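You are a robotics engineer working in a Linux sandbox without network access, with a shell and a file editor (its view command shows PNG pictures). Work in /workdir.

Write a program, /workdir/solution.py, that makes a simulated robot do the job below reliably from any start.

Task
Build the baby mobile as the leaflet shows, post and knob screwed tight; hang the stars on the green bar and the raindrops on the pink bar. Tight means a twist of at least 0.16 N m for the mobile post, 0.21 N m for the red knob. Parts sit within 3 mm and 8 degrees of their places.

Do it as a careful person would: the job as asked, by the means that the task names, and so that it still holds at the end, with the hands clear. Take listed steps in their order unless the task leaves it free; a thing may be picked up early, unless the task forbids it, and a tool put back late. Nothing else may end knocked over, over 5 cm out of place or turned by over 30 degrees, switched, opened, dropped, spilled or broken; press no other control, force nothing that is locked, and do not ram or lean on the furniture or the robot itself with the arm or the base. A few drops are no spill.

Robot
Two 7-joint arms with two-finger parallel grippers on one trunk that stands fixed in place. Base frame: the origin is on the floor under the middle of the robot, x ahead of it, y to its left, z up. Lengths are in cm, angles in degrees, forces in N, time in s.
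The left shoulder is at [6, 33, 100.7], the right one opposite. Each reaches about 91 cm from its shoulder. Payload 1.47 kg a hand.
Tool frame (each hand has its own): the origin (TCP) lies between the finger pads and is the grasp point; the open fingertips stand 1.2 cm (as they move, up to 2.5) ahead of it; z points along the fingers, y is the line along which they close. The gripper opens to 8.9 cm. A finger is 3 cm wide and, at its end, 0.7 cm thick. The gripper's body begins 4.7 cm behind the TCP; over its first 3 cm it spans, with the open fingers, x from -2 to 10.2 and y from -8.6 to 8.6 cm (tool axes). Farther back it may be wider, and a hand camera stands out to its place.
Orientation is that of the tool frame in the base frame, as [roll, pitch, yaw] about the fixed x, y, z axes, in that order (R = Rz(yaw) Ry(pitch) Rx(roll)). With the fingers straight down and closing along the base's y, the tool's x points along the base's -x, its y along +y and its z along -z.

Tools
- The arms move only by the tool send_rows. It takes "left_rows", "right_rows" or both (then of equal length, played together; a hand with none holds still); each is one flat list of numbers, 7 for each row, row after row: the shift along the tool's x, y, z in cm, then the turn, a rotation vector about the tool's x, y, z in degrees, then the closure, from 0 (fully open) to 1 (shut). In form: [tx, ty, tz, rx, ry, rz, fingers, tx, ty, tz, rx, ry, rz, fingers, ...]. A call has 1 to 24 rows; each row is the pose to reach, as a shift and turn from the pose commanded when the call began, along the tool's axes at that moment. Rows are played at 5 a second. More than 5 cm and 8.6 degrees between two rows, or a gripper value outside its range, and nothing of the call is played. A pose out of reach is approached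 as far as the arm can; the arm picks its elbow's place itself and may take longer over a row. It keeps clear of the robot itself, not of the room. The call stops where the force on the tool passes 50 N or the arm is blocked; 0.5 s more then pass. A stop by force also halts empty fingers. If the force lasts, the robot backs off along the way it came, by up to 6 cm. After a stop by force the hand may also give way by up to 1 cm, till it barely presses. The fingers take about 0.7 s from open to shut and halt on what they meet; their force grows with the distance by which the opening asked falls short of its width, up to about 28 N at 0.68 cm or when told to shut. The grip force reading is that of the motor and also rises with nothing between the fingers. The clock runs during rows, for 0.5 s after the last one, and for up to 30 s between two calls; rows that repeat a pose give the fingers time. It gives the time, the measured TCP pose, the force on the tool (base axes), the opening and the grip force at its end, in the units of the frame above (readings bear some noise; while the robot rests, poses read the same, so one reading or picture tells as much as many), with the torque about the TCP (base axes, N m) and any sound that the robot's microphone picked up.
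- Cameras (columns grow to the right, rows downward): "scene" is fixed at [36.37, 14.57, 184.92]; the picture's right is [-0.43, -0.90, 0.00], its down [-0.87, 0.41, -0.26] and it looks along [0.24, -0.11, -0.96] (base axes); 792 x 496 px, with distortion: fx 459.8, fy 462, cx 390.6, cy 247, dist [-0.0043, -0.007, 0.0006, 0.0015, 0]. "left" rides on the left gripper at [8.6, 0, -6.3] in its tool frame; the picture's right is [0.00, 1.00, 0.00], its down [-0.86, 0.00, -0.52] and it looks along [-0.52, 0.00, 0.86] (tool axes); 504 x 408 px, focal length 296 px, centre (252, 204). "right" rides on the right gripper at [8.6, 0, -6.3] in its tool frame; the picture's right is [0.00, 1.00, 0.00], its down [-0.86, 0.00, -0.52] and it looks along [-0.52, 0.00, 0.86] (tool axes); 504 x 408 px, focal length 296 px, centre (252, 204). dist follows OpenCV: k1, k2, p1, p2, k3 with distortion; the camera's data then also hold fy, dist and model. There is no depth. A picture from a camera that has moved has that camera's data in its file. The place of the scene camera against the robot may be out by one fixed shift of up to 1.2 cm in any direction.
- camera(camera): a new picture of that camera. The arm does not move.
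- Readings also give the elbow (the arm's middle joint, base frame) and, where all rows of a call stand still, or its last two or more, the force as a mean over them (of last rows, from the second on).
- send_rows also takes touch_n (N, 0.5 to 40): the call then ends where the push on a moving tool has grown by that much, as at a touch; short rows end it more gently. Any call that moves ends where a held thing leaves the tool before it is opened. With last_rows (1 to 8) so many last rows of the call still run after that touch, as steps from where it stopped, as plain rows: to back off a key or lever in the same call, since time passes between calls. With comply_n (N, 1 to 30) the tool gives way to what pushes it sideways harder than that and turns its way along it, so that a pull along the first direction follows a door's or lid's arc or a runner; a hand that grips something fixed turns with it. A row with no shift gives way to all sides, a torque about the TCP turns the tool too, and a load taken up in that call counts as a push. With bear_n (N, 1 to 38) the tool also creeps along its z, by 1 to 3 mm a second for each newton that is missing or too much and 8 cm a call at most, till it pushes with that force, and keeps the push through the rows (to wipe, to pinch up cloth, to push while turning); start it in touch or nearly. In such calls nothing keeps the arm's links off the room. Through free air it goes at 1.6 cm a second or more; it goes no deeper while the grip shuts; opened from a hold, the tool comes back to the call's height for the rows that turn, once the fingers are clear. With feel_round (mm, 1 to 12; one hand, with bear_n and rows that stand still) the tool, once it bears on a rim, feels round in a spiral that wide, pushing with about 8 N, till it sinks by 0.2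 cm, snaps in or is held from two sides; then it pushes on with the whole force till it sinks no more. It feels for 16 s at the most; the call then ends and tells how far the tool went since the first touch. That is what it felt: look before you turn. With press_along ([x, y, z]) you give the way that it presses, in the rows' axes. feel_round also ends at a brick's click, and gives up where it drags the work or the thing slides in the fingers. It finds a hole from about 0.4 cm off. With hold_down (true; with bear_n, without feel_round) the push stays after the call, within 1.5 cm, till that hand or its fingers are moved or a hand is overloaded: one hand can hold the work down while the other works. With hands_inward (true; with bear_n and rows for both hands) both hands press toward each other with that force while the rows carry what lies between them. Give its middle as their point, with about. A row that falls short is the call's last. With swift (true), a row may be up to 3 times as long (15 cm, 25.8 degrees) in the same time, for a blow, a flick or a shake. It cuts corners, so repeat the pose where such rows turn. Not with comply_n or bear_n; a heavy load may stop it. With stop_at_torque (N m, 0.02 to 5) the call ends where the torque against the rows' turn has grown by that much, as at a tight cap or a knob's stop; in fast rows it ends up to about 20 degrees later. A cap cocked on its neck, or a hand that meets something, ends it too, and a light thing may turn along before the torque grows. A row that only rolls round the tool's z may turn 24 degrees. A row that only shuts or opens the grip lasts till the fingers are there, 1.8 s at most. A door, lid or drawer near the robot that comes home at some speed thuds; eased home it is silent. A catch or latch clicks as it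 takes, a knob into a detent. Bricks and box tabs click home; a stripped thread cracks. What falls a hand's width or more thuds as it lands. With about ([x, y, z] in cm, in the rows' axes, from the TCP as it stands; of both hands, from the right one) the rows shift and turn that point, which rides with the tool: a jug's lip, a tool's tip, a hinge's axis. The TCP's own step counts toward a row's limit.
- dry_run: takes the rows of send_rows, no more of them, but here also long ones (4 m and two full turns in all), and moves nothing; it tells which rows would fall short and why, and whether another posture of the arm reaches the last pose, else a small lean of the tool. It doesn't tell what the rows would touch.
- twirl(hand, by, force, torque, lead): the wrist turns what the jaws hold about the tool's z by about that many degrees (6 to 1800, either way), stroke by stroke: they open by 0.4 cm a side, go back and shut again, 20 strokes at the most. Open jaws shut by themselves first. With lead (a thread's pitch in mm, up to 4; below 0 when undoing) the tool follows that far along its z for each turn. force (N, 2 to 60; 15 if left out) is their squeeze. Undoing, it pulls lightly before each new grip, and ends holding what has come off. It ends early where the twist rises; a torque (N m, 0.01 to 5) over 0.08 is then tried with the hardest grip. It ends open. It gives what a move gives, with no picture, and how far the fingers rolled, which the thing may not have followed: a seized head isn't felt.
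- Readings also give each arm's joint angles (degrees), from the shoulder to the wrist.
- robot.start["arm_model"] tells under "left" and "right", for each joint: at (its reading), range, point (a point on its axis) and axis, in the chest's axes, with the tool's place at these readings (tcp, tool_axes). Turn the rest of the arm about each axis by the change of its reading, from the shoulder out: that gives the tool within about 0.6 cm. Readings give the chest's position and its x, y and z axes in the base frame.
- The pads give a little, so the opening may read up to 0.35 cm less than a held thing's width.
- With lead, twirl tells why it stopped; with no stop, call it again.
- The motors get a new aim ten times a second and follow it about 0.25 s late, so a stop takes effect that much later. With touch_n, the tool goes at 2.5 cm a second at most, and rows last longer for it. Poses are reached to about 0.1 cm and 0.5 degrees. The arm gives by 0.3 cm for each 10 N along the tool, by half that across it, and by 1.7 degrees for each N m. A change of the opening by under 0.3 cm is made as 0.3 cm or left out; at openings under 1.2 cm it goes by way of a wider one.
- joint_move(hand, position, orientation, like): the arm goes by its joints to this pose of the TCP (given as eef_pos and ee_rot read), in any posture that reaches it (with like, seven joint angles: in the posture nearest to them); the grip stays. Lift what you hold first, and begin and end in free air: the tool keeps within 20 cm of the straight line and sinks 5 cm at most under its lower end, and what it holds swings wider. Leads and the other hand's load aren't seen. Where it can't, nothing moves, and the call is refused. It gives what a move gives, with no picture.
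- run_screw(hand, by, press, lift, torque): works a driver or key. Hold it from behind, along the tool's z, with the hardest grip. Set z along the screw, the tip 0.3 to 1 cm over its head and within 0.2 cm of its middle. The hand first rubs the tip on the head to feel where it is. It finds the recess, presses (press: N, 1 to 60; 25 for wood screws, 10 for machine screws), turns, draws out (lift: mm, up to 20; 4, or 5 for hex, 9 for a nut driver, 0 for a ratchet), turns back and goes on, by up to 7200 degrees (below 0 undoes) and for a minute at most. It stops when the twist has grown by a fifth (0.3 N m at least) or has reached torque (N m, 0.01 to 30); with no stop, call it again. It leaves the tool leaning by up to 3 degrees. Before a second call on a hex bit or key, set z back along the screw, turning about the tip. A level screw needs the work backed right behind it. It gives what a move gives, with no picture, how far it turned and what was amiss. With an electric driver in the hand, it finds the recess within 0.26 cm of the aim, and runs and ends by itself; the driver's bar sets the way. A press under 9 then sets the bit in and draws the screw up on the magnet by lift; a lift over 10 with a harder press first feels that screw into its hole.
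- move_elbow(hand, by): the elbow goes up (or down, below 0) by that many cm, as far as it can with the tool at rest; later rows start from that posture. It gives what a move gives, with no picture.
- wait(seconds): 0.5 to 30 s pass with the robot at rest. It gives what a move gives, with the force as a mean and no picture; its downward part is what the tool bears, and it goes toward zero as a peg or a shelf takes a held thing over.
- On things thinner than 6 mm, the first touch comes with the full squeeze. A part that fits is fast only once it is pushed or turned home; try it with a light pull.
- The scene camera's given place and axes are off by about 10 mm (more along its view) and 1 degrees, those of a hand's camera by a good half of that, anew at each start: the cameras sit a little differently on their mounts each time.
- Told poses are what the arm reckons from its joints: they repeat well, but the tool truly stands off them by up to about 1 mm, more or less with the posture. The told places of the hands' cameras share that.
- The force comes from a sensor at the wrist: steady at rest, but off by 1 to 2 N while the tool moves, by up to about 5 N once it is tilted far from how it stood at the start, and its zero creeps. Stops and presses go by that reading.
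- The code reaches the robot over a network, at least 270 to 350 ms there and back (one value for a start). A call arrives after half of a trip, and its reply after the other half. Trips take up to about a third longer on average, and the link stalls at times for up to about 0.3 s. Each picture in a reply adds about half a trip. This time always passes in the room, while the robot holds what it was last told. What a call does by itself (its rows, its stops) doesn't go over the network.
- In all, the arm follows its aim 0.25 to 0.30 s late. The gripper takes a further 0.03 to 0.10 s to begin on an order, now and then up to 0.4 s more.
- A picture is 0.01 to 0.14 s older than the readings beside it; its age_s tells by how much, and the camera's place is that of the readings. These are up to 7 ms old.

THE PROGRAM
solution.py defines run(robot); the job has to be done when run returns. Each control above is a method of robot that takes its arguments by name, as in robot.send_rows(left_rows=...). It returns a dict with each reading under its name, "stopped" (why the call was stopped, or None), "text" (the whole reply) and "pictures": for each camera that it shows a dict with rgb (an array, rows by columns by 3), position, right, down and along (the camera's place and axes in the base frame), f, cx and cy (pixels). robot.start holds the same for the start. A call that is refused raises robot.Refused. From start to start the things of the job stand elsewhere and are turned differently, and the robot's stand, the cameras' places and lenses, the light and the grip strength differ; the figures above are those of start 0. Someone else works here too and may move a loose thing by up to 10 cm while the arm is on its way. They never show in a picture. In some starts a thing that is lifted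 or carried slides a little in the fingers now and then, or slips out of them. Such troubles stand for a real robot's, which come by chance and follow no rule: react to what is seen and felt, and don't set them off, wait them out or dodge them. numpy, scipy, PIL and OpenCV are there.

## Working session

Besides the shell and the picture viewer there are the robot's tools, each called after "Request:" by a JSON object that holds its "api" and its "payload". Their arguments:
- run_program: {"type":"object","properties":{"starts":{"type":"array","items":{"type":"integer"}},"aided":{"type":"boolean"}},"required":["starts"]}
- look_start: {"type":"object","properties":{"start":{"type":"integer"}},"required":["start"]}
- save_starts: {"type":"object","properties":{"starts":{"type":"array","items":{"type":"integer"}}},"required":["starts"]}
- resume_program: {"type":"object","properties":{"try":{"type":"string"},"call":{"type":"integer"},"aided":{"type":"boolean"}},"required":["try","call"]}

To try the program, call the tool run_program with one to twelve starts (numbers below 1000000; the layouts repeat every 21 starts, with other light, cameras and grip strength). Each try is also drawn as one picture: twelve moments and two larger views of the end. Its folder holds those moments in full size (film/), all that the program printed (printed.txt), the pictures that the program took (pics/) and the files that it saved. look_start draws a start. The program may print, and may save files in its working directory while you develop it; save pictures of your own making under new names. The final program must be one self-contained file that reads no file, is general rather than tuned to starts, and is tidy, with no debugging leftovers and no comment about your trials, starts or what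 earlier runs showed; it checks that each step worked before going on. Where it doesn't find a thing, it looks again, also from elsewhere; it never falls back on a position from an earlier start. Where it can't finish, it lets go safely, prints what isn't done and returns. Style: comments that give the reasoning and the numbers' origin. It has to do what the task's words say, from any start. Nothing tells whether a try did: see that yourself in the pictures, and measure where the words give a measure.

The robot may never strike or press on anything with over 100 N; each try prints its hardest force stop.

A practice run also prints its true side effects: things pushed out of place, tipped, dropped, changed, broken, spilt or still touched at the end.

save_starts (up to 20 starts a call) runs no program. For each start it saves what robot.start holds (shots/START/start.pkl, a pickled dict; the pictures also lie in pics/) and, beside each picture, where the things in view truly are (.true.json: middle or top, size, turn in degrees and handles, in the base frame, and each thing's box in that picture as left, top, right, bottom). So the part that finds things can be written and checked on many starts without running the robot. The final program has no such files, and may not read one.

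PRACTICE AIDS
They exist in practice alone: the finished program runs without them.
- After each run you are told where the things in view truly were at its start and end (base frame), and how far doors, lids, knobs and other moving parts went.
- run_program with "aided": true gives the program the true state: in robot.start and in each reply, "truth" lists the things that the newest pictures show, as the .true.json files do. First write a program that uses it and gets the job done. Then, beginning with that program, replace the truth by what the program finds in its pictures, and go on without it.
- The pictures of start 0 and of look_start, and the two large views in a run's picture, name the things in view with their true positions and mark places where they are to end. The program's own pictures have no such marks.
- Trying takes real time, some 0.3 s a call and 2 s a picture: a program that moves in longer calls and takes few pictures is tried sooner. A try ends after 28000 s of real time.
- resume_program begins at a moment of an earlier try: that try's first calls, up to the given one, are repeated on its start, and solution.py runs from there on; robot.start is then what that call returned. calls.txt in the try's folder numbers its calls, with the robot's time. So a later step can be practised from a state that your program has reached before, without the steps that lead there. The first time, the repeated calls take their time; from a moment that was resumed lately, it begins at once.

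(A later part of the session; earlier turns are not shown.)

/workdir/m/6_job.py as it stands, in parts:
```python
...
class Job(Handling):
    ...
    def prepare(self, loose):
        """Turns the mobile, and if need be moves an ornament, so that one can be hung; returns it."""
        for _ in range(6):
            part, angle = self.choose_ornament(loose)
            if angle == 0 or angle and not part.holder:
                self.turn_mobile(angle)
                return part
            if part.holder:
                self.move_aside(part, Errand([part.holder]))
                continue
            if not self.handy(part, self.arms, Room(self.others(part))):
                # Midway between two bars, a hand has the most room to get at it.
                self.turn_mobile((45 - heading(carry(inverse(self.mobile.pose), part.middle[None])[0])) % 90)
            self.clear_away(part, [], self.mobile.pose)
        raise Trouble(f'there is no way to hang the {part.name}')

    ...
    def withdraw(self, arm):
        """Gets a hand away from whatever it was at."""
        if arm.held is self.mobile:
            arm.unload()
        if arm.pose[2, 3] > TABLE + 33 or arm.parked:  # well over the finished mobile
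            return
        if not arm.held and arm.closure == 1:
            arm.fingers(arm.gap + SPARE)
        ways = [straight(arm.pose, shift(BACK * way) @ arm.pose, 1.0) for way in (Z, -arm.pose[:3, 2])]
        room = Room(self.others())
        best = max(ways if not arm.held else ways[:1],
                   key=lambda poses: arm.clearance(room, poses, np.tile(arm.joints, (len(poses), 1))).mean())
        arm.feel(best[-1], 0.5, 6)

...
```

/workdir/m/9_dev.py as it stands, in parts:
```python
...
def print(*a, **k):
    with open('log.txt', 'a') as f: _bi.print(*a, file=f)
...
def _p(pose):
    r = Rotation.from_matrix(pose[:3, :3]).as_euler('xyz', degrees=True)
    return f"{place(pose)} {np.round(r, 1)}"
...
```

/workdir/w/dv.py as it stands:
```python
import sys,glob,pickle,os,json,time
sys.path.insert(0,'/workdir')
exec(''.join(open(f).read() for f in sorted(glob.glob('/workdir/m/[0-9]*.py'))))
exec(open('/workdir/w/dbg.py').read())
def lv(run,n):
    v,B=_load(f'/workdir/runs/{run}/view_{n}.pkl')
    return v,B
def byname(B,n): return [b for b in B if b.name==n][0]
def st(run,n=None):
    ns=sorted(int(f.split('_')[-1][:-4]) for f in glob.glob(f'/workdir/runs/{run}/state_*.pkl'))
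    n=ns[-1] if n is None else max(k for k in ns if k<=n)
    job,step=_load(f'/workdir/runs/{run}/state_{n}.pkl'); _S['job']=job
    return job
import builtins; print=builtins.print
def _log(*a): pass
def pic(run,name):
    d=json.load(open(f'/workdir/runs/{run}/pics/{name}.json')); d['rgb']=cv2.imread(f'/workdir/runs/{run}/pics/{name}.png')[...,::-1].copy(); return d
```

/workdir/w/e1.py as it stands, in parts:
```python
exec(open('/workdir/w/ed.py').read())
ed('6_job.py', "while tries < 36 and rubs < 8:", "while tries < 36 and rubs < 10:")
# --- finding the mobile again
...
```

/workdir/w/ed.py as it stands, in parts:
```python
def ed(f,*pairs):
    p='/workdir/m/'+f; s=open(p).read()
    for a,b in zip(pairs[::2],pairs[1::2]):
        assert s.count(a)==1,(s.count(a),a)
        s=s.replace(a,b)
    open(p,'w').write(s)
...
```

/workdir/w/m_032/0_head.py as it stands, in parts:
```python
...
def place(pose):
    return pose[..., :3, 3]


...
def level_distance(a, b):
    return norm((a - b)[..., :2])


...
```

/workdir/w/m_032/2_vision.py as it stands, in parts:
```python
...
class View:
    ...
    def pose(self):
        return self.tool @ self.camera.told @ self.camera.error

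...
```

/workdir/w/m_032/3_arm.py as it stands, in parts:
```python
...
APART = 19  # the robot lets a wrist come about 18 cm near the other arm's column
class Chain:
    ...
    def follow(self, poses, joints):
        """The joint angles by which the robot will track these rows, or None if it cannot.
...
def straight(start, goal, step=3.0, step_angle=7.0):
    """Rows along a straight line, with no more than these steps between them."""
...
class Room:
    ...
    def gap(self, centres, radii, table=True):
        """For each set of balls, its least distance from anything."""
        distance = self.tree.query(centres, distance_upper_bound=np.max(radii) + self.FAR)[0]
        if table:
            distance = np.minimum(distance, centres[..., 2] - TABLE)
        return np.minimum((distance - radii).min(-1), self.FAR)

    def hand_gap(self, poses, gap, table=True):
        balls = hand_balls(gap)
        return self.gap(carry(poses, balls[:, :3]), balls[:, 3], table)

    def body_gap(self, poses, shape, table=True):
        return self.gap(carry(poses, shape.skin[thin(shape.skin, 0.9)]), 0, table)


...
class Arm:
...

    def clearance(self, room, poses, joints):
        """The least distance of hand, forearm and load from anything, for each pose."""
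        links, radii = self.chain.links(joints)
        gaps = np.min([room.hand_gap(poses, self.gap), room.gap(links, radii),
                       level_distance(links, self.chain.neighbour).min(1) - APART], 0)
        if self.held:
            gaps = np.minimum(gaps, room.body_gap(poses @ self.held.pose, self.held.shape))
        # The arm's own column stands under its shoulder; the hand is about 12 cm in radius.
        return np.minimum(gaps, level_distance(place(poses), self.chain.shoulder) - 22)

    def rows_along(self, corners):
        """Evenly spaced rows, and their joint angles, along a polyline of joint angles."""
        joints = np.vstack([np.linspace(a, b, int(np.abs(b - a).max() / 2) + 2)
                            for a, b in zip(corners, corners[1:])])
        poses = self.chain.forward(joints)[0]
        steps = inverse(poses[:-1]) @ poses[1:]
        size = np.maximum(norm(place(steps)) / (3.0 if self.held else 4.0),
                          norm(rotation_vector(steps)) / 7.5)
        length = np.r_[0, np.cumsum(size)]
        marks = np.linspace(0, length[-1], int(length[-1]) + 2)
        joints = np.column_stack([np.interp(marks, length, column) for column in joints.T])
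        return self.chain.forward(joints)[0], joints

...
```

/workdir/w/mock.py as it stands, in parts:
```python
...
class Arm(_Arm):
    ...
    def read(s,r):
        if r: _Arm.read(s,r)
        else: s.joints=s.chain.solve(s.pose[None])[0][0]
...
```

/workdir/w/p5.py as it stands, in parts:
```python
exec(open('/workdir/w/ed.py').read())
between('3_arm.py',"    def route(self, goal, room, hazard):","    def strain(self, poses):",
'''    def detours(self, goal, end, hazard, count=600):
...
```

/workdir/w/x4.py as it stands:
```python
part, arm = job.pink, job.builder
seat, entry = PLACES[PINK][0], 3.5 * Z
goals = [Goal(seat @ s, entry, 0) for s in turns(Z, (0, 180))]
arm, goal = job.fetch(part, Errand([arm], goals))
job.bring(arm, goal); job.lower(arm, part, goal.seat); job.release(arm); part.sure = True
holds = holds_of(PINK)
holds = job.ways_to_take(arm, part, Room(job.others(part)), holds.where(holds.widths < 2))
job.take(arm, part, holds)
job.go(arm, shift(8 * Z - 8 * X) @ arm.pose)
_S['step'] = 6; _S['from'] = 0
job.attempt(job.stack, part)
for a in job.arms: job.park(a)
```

```bash
cd /workdir; W=200 w/L 039_start107 425 | head -100
```

```text
[425] pink bar 0.96 n 151 [5.65 0.02 1.92] [179.8 -1.2 -179.8] held err [-0.03 0.05 0.16] ty -91.0 tt 1
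[425] in hand [5.77 0. 1.94] [180. -0.1 180.] first [5.67 0.02 1.87] [179.7 -1.1 -179.8] err [-0.02 -0.07 0.14] ty -91.0 tt 1
[425] mobile [66.36 22.47 73.97] [0. 0. -1.1] err [0.06 0.07 -0.08] ty 180.0 tt 0
[425] lower left pink bar 
[430] send {touch_n: 2.5} stopped in row 3 (left hand): the force on the too [66.51 28.23 100.78] [-179.9 -0.1 -90.8] F [-0.5 0. 1.2] T [-0.06 0. -0.05] h=1.65
[431] send {bear_n: 2.5} [66.41 28.24 100.02] [179.9 0.2 -90.8] F [1.1 -1.2 2.6] T [-0.04 -0.07 0.05] h=0.86
[433] send {touch_n: 2.5} stopped in row 4 (left hand): the force on the too [66.45 28.23 100.01] [180. 0.1 -91.] F [-0.3 -0.6 0.6] T [0.04 -0.02 -0.02] h=0.86
[434] send {bear_n: 2.5} [66.47 28.2 99.99] [180. 0.1 -91.3] F [0. -1.5 2.6] T [-0.1 -0.03 -0.03] h=0.84
[436] send {touch_n: 2.5} stopped in row 4 (left hand): the force on the too [66.49 28.18 100.01] [179.9 0.3 -91.4] F [-0.3 -0.5 0.8] T [-0.02 -0.01 -0.05] h=0.84
[437] send {bear_n: 2.5} [66.49 28.14 99.5] [-180. 0.1 -90.8] F [-1.5 -0.7 0.] T [0.03 0.03 -0.1] h=0.35
[439] send {touch_n: 2.5} stopped in row 6 (left hand): the force on the too [66.49 28.11 99.23] [-180. 0. -90.7] F [-0.5 -0.8 0.6] T [0. 0.02 -0.06] h=0.09
[443] take left pink bar 
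[447] pink bar False sup 0.14 n 20 [66.45 22.45 97.24] [0. 0.6 87.2] err [0.05 0.05 -0.45] ty -93.0 tt 12
Traceback (most recent call last):
 File "solution.py", line 2429, in run
 try: exec(open(_CFG[exp]).read(), dict(globals(), job=job, robot=robot))
 ~~~~^^^^^^^^^^^^^^^^^^^^^^^^^^^^^^^^^^^^^^^^^^^^^^^^^^^^^^^^^^^^^^^^^
 File "<string>", line 8, in <module>
 File "solution.py", line 2358, in g
 r = f(self, *a, **k)
 File "solution.py", line 1561, in take
 self.sight(body, views)
 ~~~~~~~~~~^^^^^^^^^^^^^
 File "solution.py", line 1361, in sight
 raise Trouble(fthe {body.name} is not where it was)
<run_path>.Trouble: the pink bar is not where it was
```

View /workdir/runs/039_start107/film/11_825s.png

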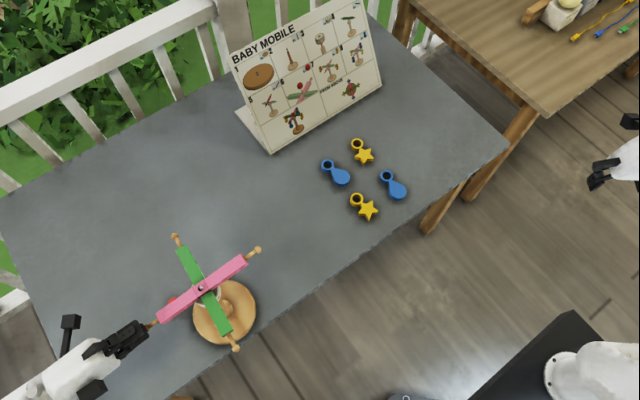

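```bash
cd /workdir; tail -12 runs/039_start107/calls.txt; ls runs/039_start107 runs/039_start107/film; cat > w/t15.py <<'EOF'
exec(open('/workdir/w/dv.py').read())
for n in (443,447):
    v,B=lv('039_start107',n); print(_p(v.tool), np.round(v.tool[:3,2],2), np.round(v.tool[:3,0],2), [ (b.name,_p(b.pose),b.holder) for b in B if 'pink' in b.name])
EOF
python w/t15.py
```

```text
436 801.6 s send_rows
437 807.5 s send_rows
438 808.5 s send_rows
439 810.5 s send_rows
440 811.8 s send_rows
441 813.5 s send_rows
442 814.8 s wait
443 815.1 s camera
444 817.9 s send_rows
445 823.4 s send_rows
446 824.7 s wait
447 825.0 s camera
runs/039_start107:
calls.txt
film
film.png
log.txt
pics
printed.txt
solution.py
view_405.pkl
view_408.pkl
view_416.pkl
view_419.pkl
view_422.pkl
view_425.pkl
view_443.pkl
view_447.pkl

runs/039_start107/film:
00_740s.png
01_740s.png
02_779s.png
03_779s.png
04_779s.png
05_779s.png
06_823s.png
07_823s.png
08_823s.png
09_823s.png
10_825s.png
11_825s.png
[ 66.45  28.2  104.24] [-179.9    0.   -91.2] [ 0. -0. -1.] [-0.02 -1.    0.  ] [('pink bar', '[66.42 22.34 97.29] [-0.   0.1 89.3]', None)]
[66.67 37.51 97.28] [90.1  0.  -0.2] [-0. -1. -0.] [ 1. -0. -0.] [('pink bar', '[66.42 22.34 97.29] [-0.   0.1 89.3]', None)]
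```

```bash
cd /workdir; python - <<'EOF'
exec(open('/workdir/w/ed.py').read())
between('3_arm.py', '    def clearance(self, room', '    def rows_along(', '''    def leeway(self, room, poses):
        """The least distance of the hand and its load from anything, for each pose."""
        gaps = room.hand_gap(poses, self.gap)
        return np.minimum(gaps, room.body_gap(poses @ self.held.pose, self.held.shape)) if self.held else gaps

    def clearance(self, room, poses, joints):
        """The same, with the forearm and the robot's own columns taken into account."""
        links, radii = self.chain.links(joints)
        # The arm's own column stands under its shoulder; the hand is about 12 cm in radius.
        return np.min([self.leeway(room, poses), room.gap(links, radii),
                       level_distance(links, self.chain.neighbour).min(1) - APART,
                       level_distance(place(poses), self.chain.shoulder) - 22], 0)

''')
ed('3_arm.py', '''                    continue
                joints = self.chain.follow(poses, self.joints)
''', '''                    continue
                between = np.vstack([straight(a, b, 1.0) for a, b in zip(poses, poses[1:])])
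                if self.leeway(room, between).min() < min(0.8, at_ends.min() - 0.25):
                    continue  # a thin peg fits between two rows
                joints = self.chain.follow(poses, self.joints)
''')
ed('6_job.py', '''        best = max(ways if not arm.held else ways[:1],
                   key=lambda poses: arm.clearance(room, poses, np.tile(arm.joints, (len(poses), 1))).mean())
''', '''        best = max(ways[:1] if arm.held else ways, key=lambda poses: arm.leeway(room, poses).mean())
''')
EOF
./mk.sh; sed -i 's/holds.where(holds.widths < 2)/holds.where((holds.widths < 2) \& (np.abs(holds.poses[:, 0, 2]) < 0.6))/' w/x4.py
```

```text
2444 solution.py
```

Request:
{"api": "resume_program", "payload": {"try": "032_start107", "call": 402, "aided": true}}

```text
start 107: the program ran to its end; ended at 880 s after 76 calls; force stops 0; side effects: none; picture: runs/040_start107/film.png
truly, at the start (base frame, cm): mobile foot middle [67.9, -6.7, 75.9], turned -178.0 degrees; mobile drum middle [85.4, 18.3, 75.5], turned -22.0 degrees; green cross bar middle [64.1, 29.7, 74.8], turned 94.0 degrees; pink cross bar middle [70.2, 21.0, 74.8], turned -90.0 degrees; wooden star middle [68.1, -22.3, 74.8], turned -84.0 degrees; wooden star middle [81.6, -32.7, 74.8], turned -98.0 degrees; wooden raindrop middle [68.1, -32.7, 74.8], turned -95.0 degrees; wooden raindrop middle [80.6, -22.5, 74.8], turned -81.0 degrees; mobile post middle [60.9, 7.8, 75.2], turned 138.0 degrees; red knob middle [74.9, 31.2, 75.4], turned 174.0 degrees
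truly, at the end (base frame, cm): mobile foot middle [66.3, 22.4, 75.9], turned 180.0 degrees; mobile drum middle [66.4, 22.4, 94.9], turned -82.0 degrees; green cross bar middle [66.4, 22.4, 97.2], turned 178.0 degrees; pink cross bar middle [66.4, 22.4, 97.2], turned -92.0 degrees; wooden star middle [68.1, -22.3, 74.8], turned -84.0 degrees; wooden star middle [81.6, -32.7, 74.8], turned -98.0 degrees; wooden raindrop middle [68.1, -32.7, 74.8], turned -95.0 degrees; wooden raindrop middle [80.6, -22.5, 74.8], turned -81.0 degrees; mobile post middle [66.3, 22.4, 87.8], turned -162.0 degrees; red knob middle [74.9, 31.2, 75.4], turned 174.0 degrees
```

```bash
cd /workdir; W=200 w/L 040_start107 425 | head -100
```

```text
[425] pink bar 0.96 n 150 [5.75 0.01 1.95] [179.8 -0.7 -179.8] held err [-0.01 0.1 0.18] ty -91.0 tt 0
[425] in hand [5.82 0. 2.01] [180. 0. 180.] first [5.79 0.02 1.89] [179.8 -0.6 -179.8] err [-0. 0.04 0.13] ty -91.0 tt 0
[425] mobile [66.37 22.48 73.97] [0. 0. -1.1] err [0.07 0.08 -0.08] ty 180.0 tt 0
[425] lower left pink bar 
[430] send {touch_n: 2.5} stopped in row 9 (left hand): the force on the too [66.51 28.31 100.03] [-179.9 0. -91.1] F [-0.4 -0.3 0.6] T [0. -0.01 -0.02] h=0.82
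[431] send {bear_n: 2.5} [66.47 28.26 99.23] [180. -0.2 -91.1] F [-0.2 -2.2 0.3] T [0.03 0.01 -0.02] h=0.04
[433] send {touch_n: 2.5} stopped in row 5 (left hand): the force on the too [66.49 28.25 99.23] [180. -0.2 -91.2] F [-0.3 -0.7 0.4] T [0.03 0.02 -0.03] h=0.04
[437] take left pink bar 
[442] pink bar 0.85 n 111 [66.61 22.49 97.19] [-0.1 0.1 91.7] err [0.21 0.09 -0.01] ty -91.0 tt 0
[445] pink bar 0.86 n 228 [66.51 22.37 97.21] [-0. 0.1 88.9] err [0.11 -0.03 0.02] ty -91.0 tt 0
[451] grip left True 1.60/1.6 27.8 [64.93 13.26 97.22] [89.9 0.2 118.8] F [-0.9 1.2 0.]
[455] === STEP 7 stack pink bar
[457] pink bar 0.89 n 133 [7.31 0.03 5.53] [-91. -28.3 0.] held err [-0.05 -0.06 0.11] ty -91.0 tt 0
[457] in hand [7.22 0. 5.77] [-90. -29.9 0.] first [7.15 0.01 5.76] [-89.9 -30. -0.2] err [0.2 -0.03 0.08] ty -91.0 tt 0
[457] fetched left goal tool [64.78 13.37 97.2] [90. 0. 118.8] in hand [7.22 0. 5.77] [-90. -29.9 0.]
[457] bring left 
[463] pink bar 0.87 n 125 [7.23 0.04 5.7] [-91.1 -29.7 -0.] held err [0.06 -0.04 0.06] ty -91.0 tt 0
[463] in hand [7.22 0. 5.77] [-90. -29.9 0.] first [7.15 0.01 5.76] [-89.9 -30. -0.2] err [0.13 -0.01 0.02] ty -91.0 tt 0
[463] mobile [66.55 22.4 73.96] [0. 0. -1.6] err [0.25 -0. -0.09] ty 180.0 tt 0
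[463] lower left pink bar 
[468] send {touch_n: 2.5} stopped in row 11 (left hand): the force on the to [64.93 13.27 97.94] [89.8 -0.3 118.2] F [-1. 1.4 1.3] T [0.02 0.01 -0.21] h=0.80
[469] send {bear_n: 2.5} [64.83 13.3 97.18] [90.1 -0.1 118.3] F [-1. 1.2 1.1] T [0.04 0.01 -0.17] h=-0.02
[471] send {touch_n: 2.5} stopped in row 4 (left hand): the force on the too [64.88 13.26 97.2] [90.1 0. 118.3] F [-1. 1.5 0.9] T [0.03 0.01 -0.17] h=-0.01
[475] misfit pink bar [0. -0. 0.02] [-0.9 -0. 3.] err [0.15 -0. 0.] ty -92.0 tt 0
```

```bash
cd /workdir && cat mk.sh && cat w/cfg.json && wc -l m/*.py && df -h . | tail -1 && ls
```

```text
#!/bin/bash
# mk.sh [final]
cd /workdir
if [ "$1" = final ]; then cat m/[0-8]*.py > solution.py; else cat m/[0-9]*.py > solution.py; fi
OMP_NUM_THREADS=1 python -c "import solution" && wc -l solution.py
{"views":1,"resume":["/workdir/runs/032_start107/state_402.pkl"],"exp":"/workdir/w/x4.py"}
   121 m/0_head.py
   281 m/1_parts.py
   419 m/2_vision.py
   360 m/3_arm.py
   237 m/4_bench.py
   388 m/5_handle.py
   509 m/6_job.py
   129 m/9_dev.py
  2444 total
/dev/vda        252G   33G   49G  40% /
m
mk.sh
pics
runs
shots
solution.py
start0
w
```

```bash
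cd /workdir && cat m/0_head.py m/1_parts.py
```

```text
"""Builds the baby mobile: foot, post, drum, green bar, pink bar, knob, stars, raindrops.

Every part has a solid model. Its outline is fitted to the edges in the pictures, on the table,
in the fingers and on the mobile. A small planner chooses arm, grip and path from those poses.
Each step looks, acts and checks; one that did not work is begun again from a fresh look.

Units are cm, degrees, N and N m. A pose is a 4 x 4 matrix; most functions also take stacks.
"""
import contextlib
import copy
import functools
import itertools
from collections import namedtuple

import cv2
import numpy as np
from scipy.spatial import ConvexHull, cKDTree
from scipy.spatial.transform import Rotation

TABLE = 74.0  # height of the table top
X, Y, Z = np.eye(3)


class Trouble(Exception):
    """An attempt did not work; its step may be begun again from a fresh look."""


# ---------------------------------------------------------------- geometry

def norm(v):
    return np.linalg.norm(v, axis=-1)


def unit(v):
    return v / np.maximum(norm(v), 1e-9)[..., None]


def ramp(value, zero, one):
    return np.clip((value - zero) / (one - zero), 0, 1)


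def wrap(angle, period=360):
    return (angle + period / 2) % period - period / 2


def shift(offset):
    offset = np.asarray(offset, float)
    pose = np.tile(np.eye(4), offset.shape[:-1] + (1, 1))
    pose[..., :3, 3] = offset
    return pose


def turn(rotation_vector):
    vector = np.asarray(rotation_vector, float)
    pose = shift(np.zeros_like(vector))
    pose[..., :3, :3] = Rotation.from_rotvec(vector, degrees=True).as_matrix()
    return pose


def turns(axis, angles):
    return turn(np.outer(angles, axis))


def swing(pose, point, rotation_vector):
    """The pose after a turn about a point, both in the outer frame."""
    return shift(point) @ turn(rotation_vector) @ shift(-point) @ pose


def frame(z, x, origin=(0, 0, 0)):
    z = unit(np.asarray(z, float))
    y = unit(np.cross(z, x))
    pose = shift(origin)
    pose[:3, :3] = np.column_stack([np.cross(y, z), y, z])
    return pose


def place(pose):
    return pose[..., :3, 3]


def rotation_vector(pose):
    return Rotation.from_matrix(pose[..., :3, :3]).as_rotvec(degrees=True)


def carry(pose, points):
    """Points of the pose's own frame, in the outer frame."""
    return points @ np.swapaxes(pose[..., :3, :3], -1, -2) + place(pose)[..., None, :]


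def heading(v):
    return np.degrees(np.arctan2(v[..., 1], v[..., 0]))


def toward(angle):
    return np.array([np.cos(np.radians(angle)), np.sin(np.radians(angle)), 0])


def angle_between(a, b):
    return np.degrees(np.arccos(np.clip(np.sum(unit(a) * unit(b), -1), -1, 1)))


def thin(points, cell):
    """Indices of one point for each grid cell."""
    return np.unique(np.floor(points / cell).astype(int), axis=0, return_index=True)[1]


def grid(reach, cell):
    """Points of a level square grid round the origin."""
    steps = np.arange(-reach, reach, cell)
    return np.stack(np.meshgrid(steps, steps, [0.0]), -1).reshape(-1, 3)


def level_distance(a, b):
    return norm((a - b)[..., :2])


inverse = np.linalg.inv


def alike(a, b, distance, angle):
    return norm(place(a) - place(b)) < distance and norm(rotation_vector(a @ inverse(b))) < angle


# ---------------------------------------------------------------- solid models

class Piece:
    """A convex solid of one colour, with sample points along its edges and on its faces."""

    def __init__(self, colour, corners):
        corners = np.asarray(corners, float)
        hull = ConvexHull(corners)
        self.colour, self.corners = colour, corners
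        self.centre = corners.mean(0)
        self.radius = norm(corners - self.centre).max()
        self.planes = hull.equations[thin(hull.equations + 5e-5, 1e-4)]
        edges, skin = [], []
        for i, (triangle, neighbours) in enumerate(zip(hull.simplices, hull.neighbors)):
            for k, j in enumerate(neighbours):
                if i < j and hull.equations[i, :3] @ hull.equations[j, :3] < 0.99999:
                    a, b = corners[np.delete(triangle, k)]
                    count = int(norm(b - a) / 0.25) + 1
                    rest = np.r_[unit(b - a), self.centre, hull.equations[i], hull.equations[j]]
                    points = a + np.outer((np.arange(count) + 0.5) / count, b - a)
                    edges.append(np.c_[points, np.tile(rest, (count, 1))])
            a, b, c = corners[triangle]
            u, v = np.meshgrid(*(np.linspace(0, 1, int(norm(side) / 0.5) + 2)
                                 for side in (b - a, c - a)))
            inside = u + v <= 1
            skin.append(a + np.outer(u[inside], b - a) + np.outer(v[inside], c - a))
        self.edges = np.vstack(edges)  # point, direction, piece's centre, the two faces' planes
        self.skin = np.vstack(skin)


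def box(colour, xs, ys, zs):
    return Piece(colour, list(itertools.product(xs, ys, zs)))


def lathe(colour, profile, axis=Z, sides=24):
    """A round piece from (radius, position along the axis) pairs."""
    spokes = carry(turns(axis, np.arange(sides) * 360 / sides), Y[None])[:, 0]
    return Piece(colour, np.vstack([r * spokes + h * axis for r, h in profile]))


def hole(radius, height):
    """The mouth of a hole, drawn as a thin disc on its face."""
    return lathe('hole', [(radius, height - 0.01), (radius, height + 0.01)])


# A place to grip: the pads close along the axis, and the fingertips reach past the point by an
# overlap between least and most. The planner prefers grips of low cost.
Grip = namedtuple('Grip', 'point axis width least most cost')
SAME, SPINS = np.eye(4)[None], turns(Z, range(0, 360, 15))


class Shape:
    """A kind of part.

    rests: turns that lay it on a stable side, those that suit the job better first.
    twins: turns that leave it as it was.
    """

    def __init__(self, colour, pieces, rests=SAME, twins=SAME, grips=()):
        self.colour, self.pieces, self.twins, self.grips = colour, pieces, twins, grips
        self.corners = np.vstack([p.corners for p in pieces])
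        self.centre = (self.corners.min(0) + self.corners.max(0)) / 2
        self.radius = norm(self.corners - self.centre).max()
        self.edges = np.vstack([p.edges for p in pieces])
        self.edge_colours = np.concatenate([[p.colour] * len(p.edges) for p in pieces])
        skin = np.vstack([p.skin for p in pieces])
        self.skin = skin[thin(skin, 0.5)]
        rests = np.array(rests) @ shift(-self.centre)
        self.rests = shift(np.outer(-carry(rests, self.corners)[..., 2].min(1), Z)) @ rests

    def distance(self, points):
        """How far the points are outside it: exact off its faces, a little short off its edges."""
        return np.min([(points @ p.planes[:, :3].T + p.planes[:, 3]).max(-1) for p in self.pieces], 0)

    def plus(self, other, pose, colour=None):
        """This shape with another one added to it."""
        added = [Piece(colour or p.colour, carry(pose, p.corners)) for p in other.pieces]
        return Shape(self.colour, self.pieces + added)

    def rolled(self, pose):
        """The pose, and those that look the same but have another side up, about 30 degrees apart."""
        poses = pose @ self.twins
        return poses[thin(poses[:, 2, :3] + 0.25, 0.5)]

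    def rest_of(self, pose):
        """The number of the rest that is nearest to this pose."""
        ups = (pose @ self.twins)[:, 2, :3]
        return int((ups @ self.rests[:, 2, :3].T).max(0).argmax())


def cross_bar(colour, notch):
    """A bar along x; its half-depth notch is on top (notch = 1) or underneath (-1)."""
    def block(xs, zs):  # with its long edges rounded
        return Piece(colour, [*itertools.product(xs, (-1.2, 1.2), np.multiply(zs, 0.88)),
                              *itertools.product(xs, (-1.12, 1.12), zs)])

    pieces = [block((-1.225, 1.225), (0, -0.8 * notch)), hole(0.55, 0), hole(0.55, -0.8 * notch)]
    bead = [(0.43, 12.53), (0.7, 12.88), (0.71, 13.36), (0.3, 13.8)]
    for end in (-1, 1):
        pieces += [block((1.225 * end, 10 * end), (-0.8, 0.8)), lathe('wood', bead, X * end, 12),
                   lathe('wood', [(0.43, 10), (0.43, 12.6)], X * end, 12)]
    # 3.4 cm off the middle the fingers clear the other bar and leave the hole in view.
    grips = [Grip(X * x, axis, width, -0.1, 0.9, x / 3 - 1) for x in (3.4, 5.8, 8.3)
             for axis, width in ((Y, 2.4), (Z, 1.6))]
    return Shape(colour, pieces, turns(X, (0, 90, 180)), turns(Z, (0, 180)), grips)


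def ornament(colour, polygons, middle, edge_rests, body_grips=()):
    """An ornament cut from 1.6 cm board: its ring round the z axis, its body toward -x."""
    ring = [[r * toward(b) for r in (1.15, 1.8) for b in (a, a + 15)] for a in range(0, 360, 15)]
    pieces = [Piece(colour, [corner + z * Z for corner in polygon for z in (-0.8, 0.8)])
              for polygon in ring + polygons]
    rests = [np.eye(4)] + [frame(-toward(a), Z).T for a in edge_rests]
    grips = [Grip(0 * X, toward(90 + a), 3.6, -0.1, 0.9, abs(a) / 40) for a in range(-45, 46, 15)]
    grips += [Grip(middle, Z, 1.6, 0, 1.2, 1), *body_grips]
    return Shape(colour, pieces, rests, turns(X, (0, 180)), grips)


def star():
    middle = -4.17 * X
    arm = ((0, 0), (1.6, -36), (2.78, -3.5), (2.78, 3.5), (1.6, 36))
    arms = [[middle + r * toward(a + b) for r, b in arm] for a in range(0, 360, 72)]
    # Its points are farther apart than a pad is wide, so the body's edge gives no firm grip.
    return ornament('yellow', arms, middle, (180, 108))


def raindrop():
    middle = -5.45 * X
    outline = [middle + 2.3 * toward(a) for a in range(60, 301, 10)]
    outline += [-1.65 * X + y * Y for y in (-0.5, 0.5)]
    grips = [Grip(middle, toward(90 + a), 4.6, -0.1, 0.9, 0.8) for a in (-15, 0, 15)]
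    return ornament('blue', [outline], middle, (82,), grips)


# Outer sizes are those of the parts; the inner ones were measured in close pictures of them.
FOOT = Shape('wood', [lathe('wood', [(7.5, 0), (7.52, 2.0), (7.2, 2.4)], sides=64),
                      lathe('steel', [(0.4, 2.4), (0.4, 3.7)], sides=12)],
             twins=SPINS, grips=[Grip(3.2 * Z, Y, 0.8, -0.25, 0.55, 0)])
# Lying, the post rests on its base and the end of its shaft. From above, the fingers only reach
# the shaft's last centimetre before the stud meets the palm.
POST = Shape('wood', [lathe('wood', [(2.2, 0), (2.2, 1.7), (1.25, 3.0)], sides=32),
                      lathe('wood', [(1.25, 3.0), (1.25, 17.0)]),
                      lathe('wood', [(0.5, 17.0), (0.5, 21.5)], sides=16),
                      lathe('steel', [(0.37, 21.5), (0.37, 22.8)], sides=12)],
             turns(Y, (0, 93.5)), SPINS,
             [Grip(Z * h, Y, 2.5, 0.35, 1.2, abs(h - 9) / 8) for h in (4.6, 7, 9.5, 12, 14.5)]
             + [Grip(Z * 16.45, Y, 2.5, 0.5, 0.55, 1.5), Grip(Z, Y, 4.4, 0.2, 1.2, 2)])
DRUM = Shape('white', [lathe('shade', [(2.8, -1.45), (2.8, 1.45)], sides=40),
                       *(lathe('white', [(2.8, z), (2.8, 0.98 * z)], sides=40) for z in (-1.5, 1.5)),
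                       hole(0.55, 1.5), hole(0.55, -1.5)],
             turns(Y, (0, 90)), np.vstack([SPINS, turn(180 * Y) @ SPINS]),
             [Grip(0 * Z, Y, 5.6, -0.3, 0.9, 0)])
# The knob also lies still on either of its two bevels.
KNOB = Shape('red', [lathe('red', [(1.06, -1.4), (1.6, -0.82), (1.6, 0.68), (0.89, 1.4)]),
                     hole(0.42, -1.4)],
             turns(Y, (0, 90, 180, 47, 134)), SPINS,
             [Grip(0 * Z, Y, 3.2, 0, 0.6, 0), Grip(0 * Z, Z, 2.8, 0.4, 1.0, 1)])
GREEN, PINK, STAR, RAINDROP = cross_bar('green', 1), cross_bar('pink', -1), star(), raindrop()
# The leaflet is a 42 cm sheet that leans back over its base; its lower edge is the x axis.
LEAN = np.tan(np.radians(30))
LEAFLET = Shape('paper', [Piece('paper', [(x, y + (z - 0.3) * LEAN, z) for x in (-21, 21)
                                          for y in (0, 0.1) for z in (0.3, 26.5)]),
                          box('mask', (-21, 21), (0.8, 19.3), (0, 0.1))])

# Where each part belongs in the foot's frame, from stacking their heights. The leaflet shows each
# ring midway between the bar's end and the bead; its middle hangs 0.72 cm under the peg's axis.
PLAY = 0.72
HUNG = turns(Z, (0, 180, 90, 270)) @ frame(X, Z, (11.26, 0, 23.2 - PLAY))
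PLACES = {POST: [shift(2.4 * Z)], DRUM: [shift(20.9 * Z)], GREEN: [shift(23.2 * Z)],
          PINK: [shift(23.2 * Z) @ turn(90 * Z)], KNOB: [shift(25.4 * Z)],
          STAR: HUNG[:2], RAINDROP: HUNG[2:]}
# The room that the mobile takes up, whichever way its bars point.
ENVELOPE = Shape('mask', [lathe('mask', [(radius, low), (radius, high)])
                          for radius, low, high in ((7.5, 0, 2.4), (2.2, 0, 26.8), (13.8, 22.4, 24))])


class Body:
    """A thing and where it is: in the base frame or, while it is held, in its tool's frame."""

    def __init__(self, name, shape, pose=None, holder=None):
        self.name, self.shape, self.pose, self.holder = name, shape, pose, holder
        self.sure = False  # whether a hand's camera has seen it there

    def at(self, pose):
        return Body(self.name, self.shape, pose, self.holder)

    def seen_from(self, view):
        """Its pose in the base frame at the time of that picture."""
        return view.tool @ self.pose if self.holder else self.pose

    @property
    def middle(self):
        return carry(self.pose, self.shape.centre[None])[0]

    @property
    def height(self):
        """Of its lowest point over the table."""
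        return carry(self.pose, self.shape.corners)[:, 2].min() - TABLE

    def laid_flat(self):
        """As it would lie on the table, on the stable side that is nearest to its pose."""
        ups = (self.shape.rests[:, None] @ self.shape.twins)[..., 2, :3].reshape(-1, 3) @ self.pose[:3, :3].T
        up = ups[ups[:, 2].argmax()]
        level = self.at(swing(self.pose, self.middle, unit(np.cross(up, Z)) * angle_between(up, Z)))
        return self.at(shift(-level.height * Z) @ level.pose)


# ---------------------------------------------------------------- the hand's own shape

OPEN = 8.88  # widest opening
PAD = 1.5    # half a finger's width


def fingertip(gap):
    """How far the fingertips stand ahead of the TCP: the linkage draws them back as it opens."""
    return np.interp(gap, (0, 1.3, 2.7, 4.5, 6.2, OPEN), (2.44, 2.51, 2.53, 2.39, 2.1, 1.26))


# Each finger as its camera sees it, from the pad's face and the tip; fitted to many pictures.
# Pieces of the colour 'mask' only hide things.
FINGERS = [Shape('black', [box('black', (-1.61, 1.61), (side * 0.055, side * 0.67), (-3.0, -0.44)),
                           box('black', (-1.39, 1.39), (side * -0.025, side * 0.055), (-5.5, -0.35)),
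                           box('mask', (-1.3, 1.75), (side * 0.055, side * 1.0), (-6.5, -2.3)),
                           box('mask', (-1.0, 2.0), (side * 0.3, side * 4.5), (-8.0, -4.0))])
           for side in (-1, 1)]


def hand_balls(gap):
    """Balls (x, y, z, radius) in the tool frame that fill the hand at this opening."""
    tip, balls = fingertip(gap), []
    knuckle = np.array([np.interp(gap, (1.8, OPEN), ends) for ends in ((4.6, 7.2), (-4.7, -6.8))])
    for side in (-1, 1):
        balls += [(x, side * (gap / 2 + y), tip, 0) for x in (-PAD, PAD) for y in (0, 0.7)]
        for xs, depths, r in (((-1.15, 0, 1.15), (0.35, 1.0), 0.35),
                              ((-0.85, 0.85), (1.7, 2.7, 3.7), 0.65)):
            balls += [(x, side * (gap / 2 + r), tip - d, r) for x in xs for d in depths]
        for y, z in np.linspace((gap / 2 + 1.6, tip - 5), knuckle, 3):
            balls.append((0, side * y, z, 1.5))
        balls += [(0, side * 2.8, -7.3, 2.6), (0, side * 1.6, -11.5, 3.8)]
    balls += [(0, 0, -7.3, 2.6), (-4.3, 0, -10.2, 2.5), (9.2, 0, -8.3, 2.1), (6.3, 0, -10.2, 1.5)]
    return np.array(balls + [(0, 0, z, 4.2) for z in (-16, -20, -24)])


class Holds(namedtuple('Holds', 'poses widths prices')):
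    """Ways to hold a part: the tool's poses in the part's frame, and the widths between the pads."""

    def where(self, choice):
        return Holds(*(field[choice] for field in self))

    def dearer(self, extra):
        """With these prices added: the cheapest first, and those of infinite price left out."""
        prices = self.prices + extra
        order = np.argsort(prices)[:np.isfinite(prices).sum()]
        return Holds(self.poses, self.widths, prices).where(order)

    @property
    def count(self):
        return len(self.prices)


@functools.cache
def holds_of(shape):
    """Each grip from every side, at several depths, in the pads' middle or toward their edges."""
    around = (turns(Y, range(0, 360, 15))[:, None] @ turns(Z, (0, 180))).reshape(-1, 4, 4)
    found = []
    for grip in shape.grips:
        facing = X if grip.axis @ Z else Z
        base = frame(facing, np.cross(grip.axis, facing), grip.point)
        balls = hand_balls(grip.width + 0.6)
        for overlap in np.arange(grip.most, grip.least - 0.01, -0.2):
            for aside in (0, -0.8, 0.8):
                poses = base @ around @ shift((aside, 0, overlap - fingertip(grip.width)))
                poses = poses[(shape.distance(carry(poses, balls[:, :3])) - balls[:, 3]).min(1) > 0.19]
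                # A part's origin is its hole, which the camera should see.
                hidden = ramp(-place(inverse(poses))[:, 0], 1, 3)
                prices = grip.cost + 2 * (grip.most - overlap) + 0.8 * abs(aside) + hidden
                found += [(twin @ poses, np.full(len(poses), grip.width), prices) for twin in shape.twins]
    holds = Holds(*map(np.concatenate, zip(*found)))
    return holds.where(thin(holds.poses.reshape(-1, 16) + 0.0123, 0.05))
```

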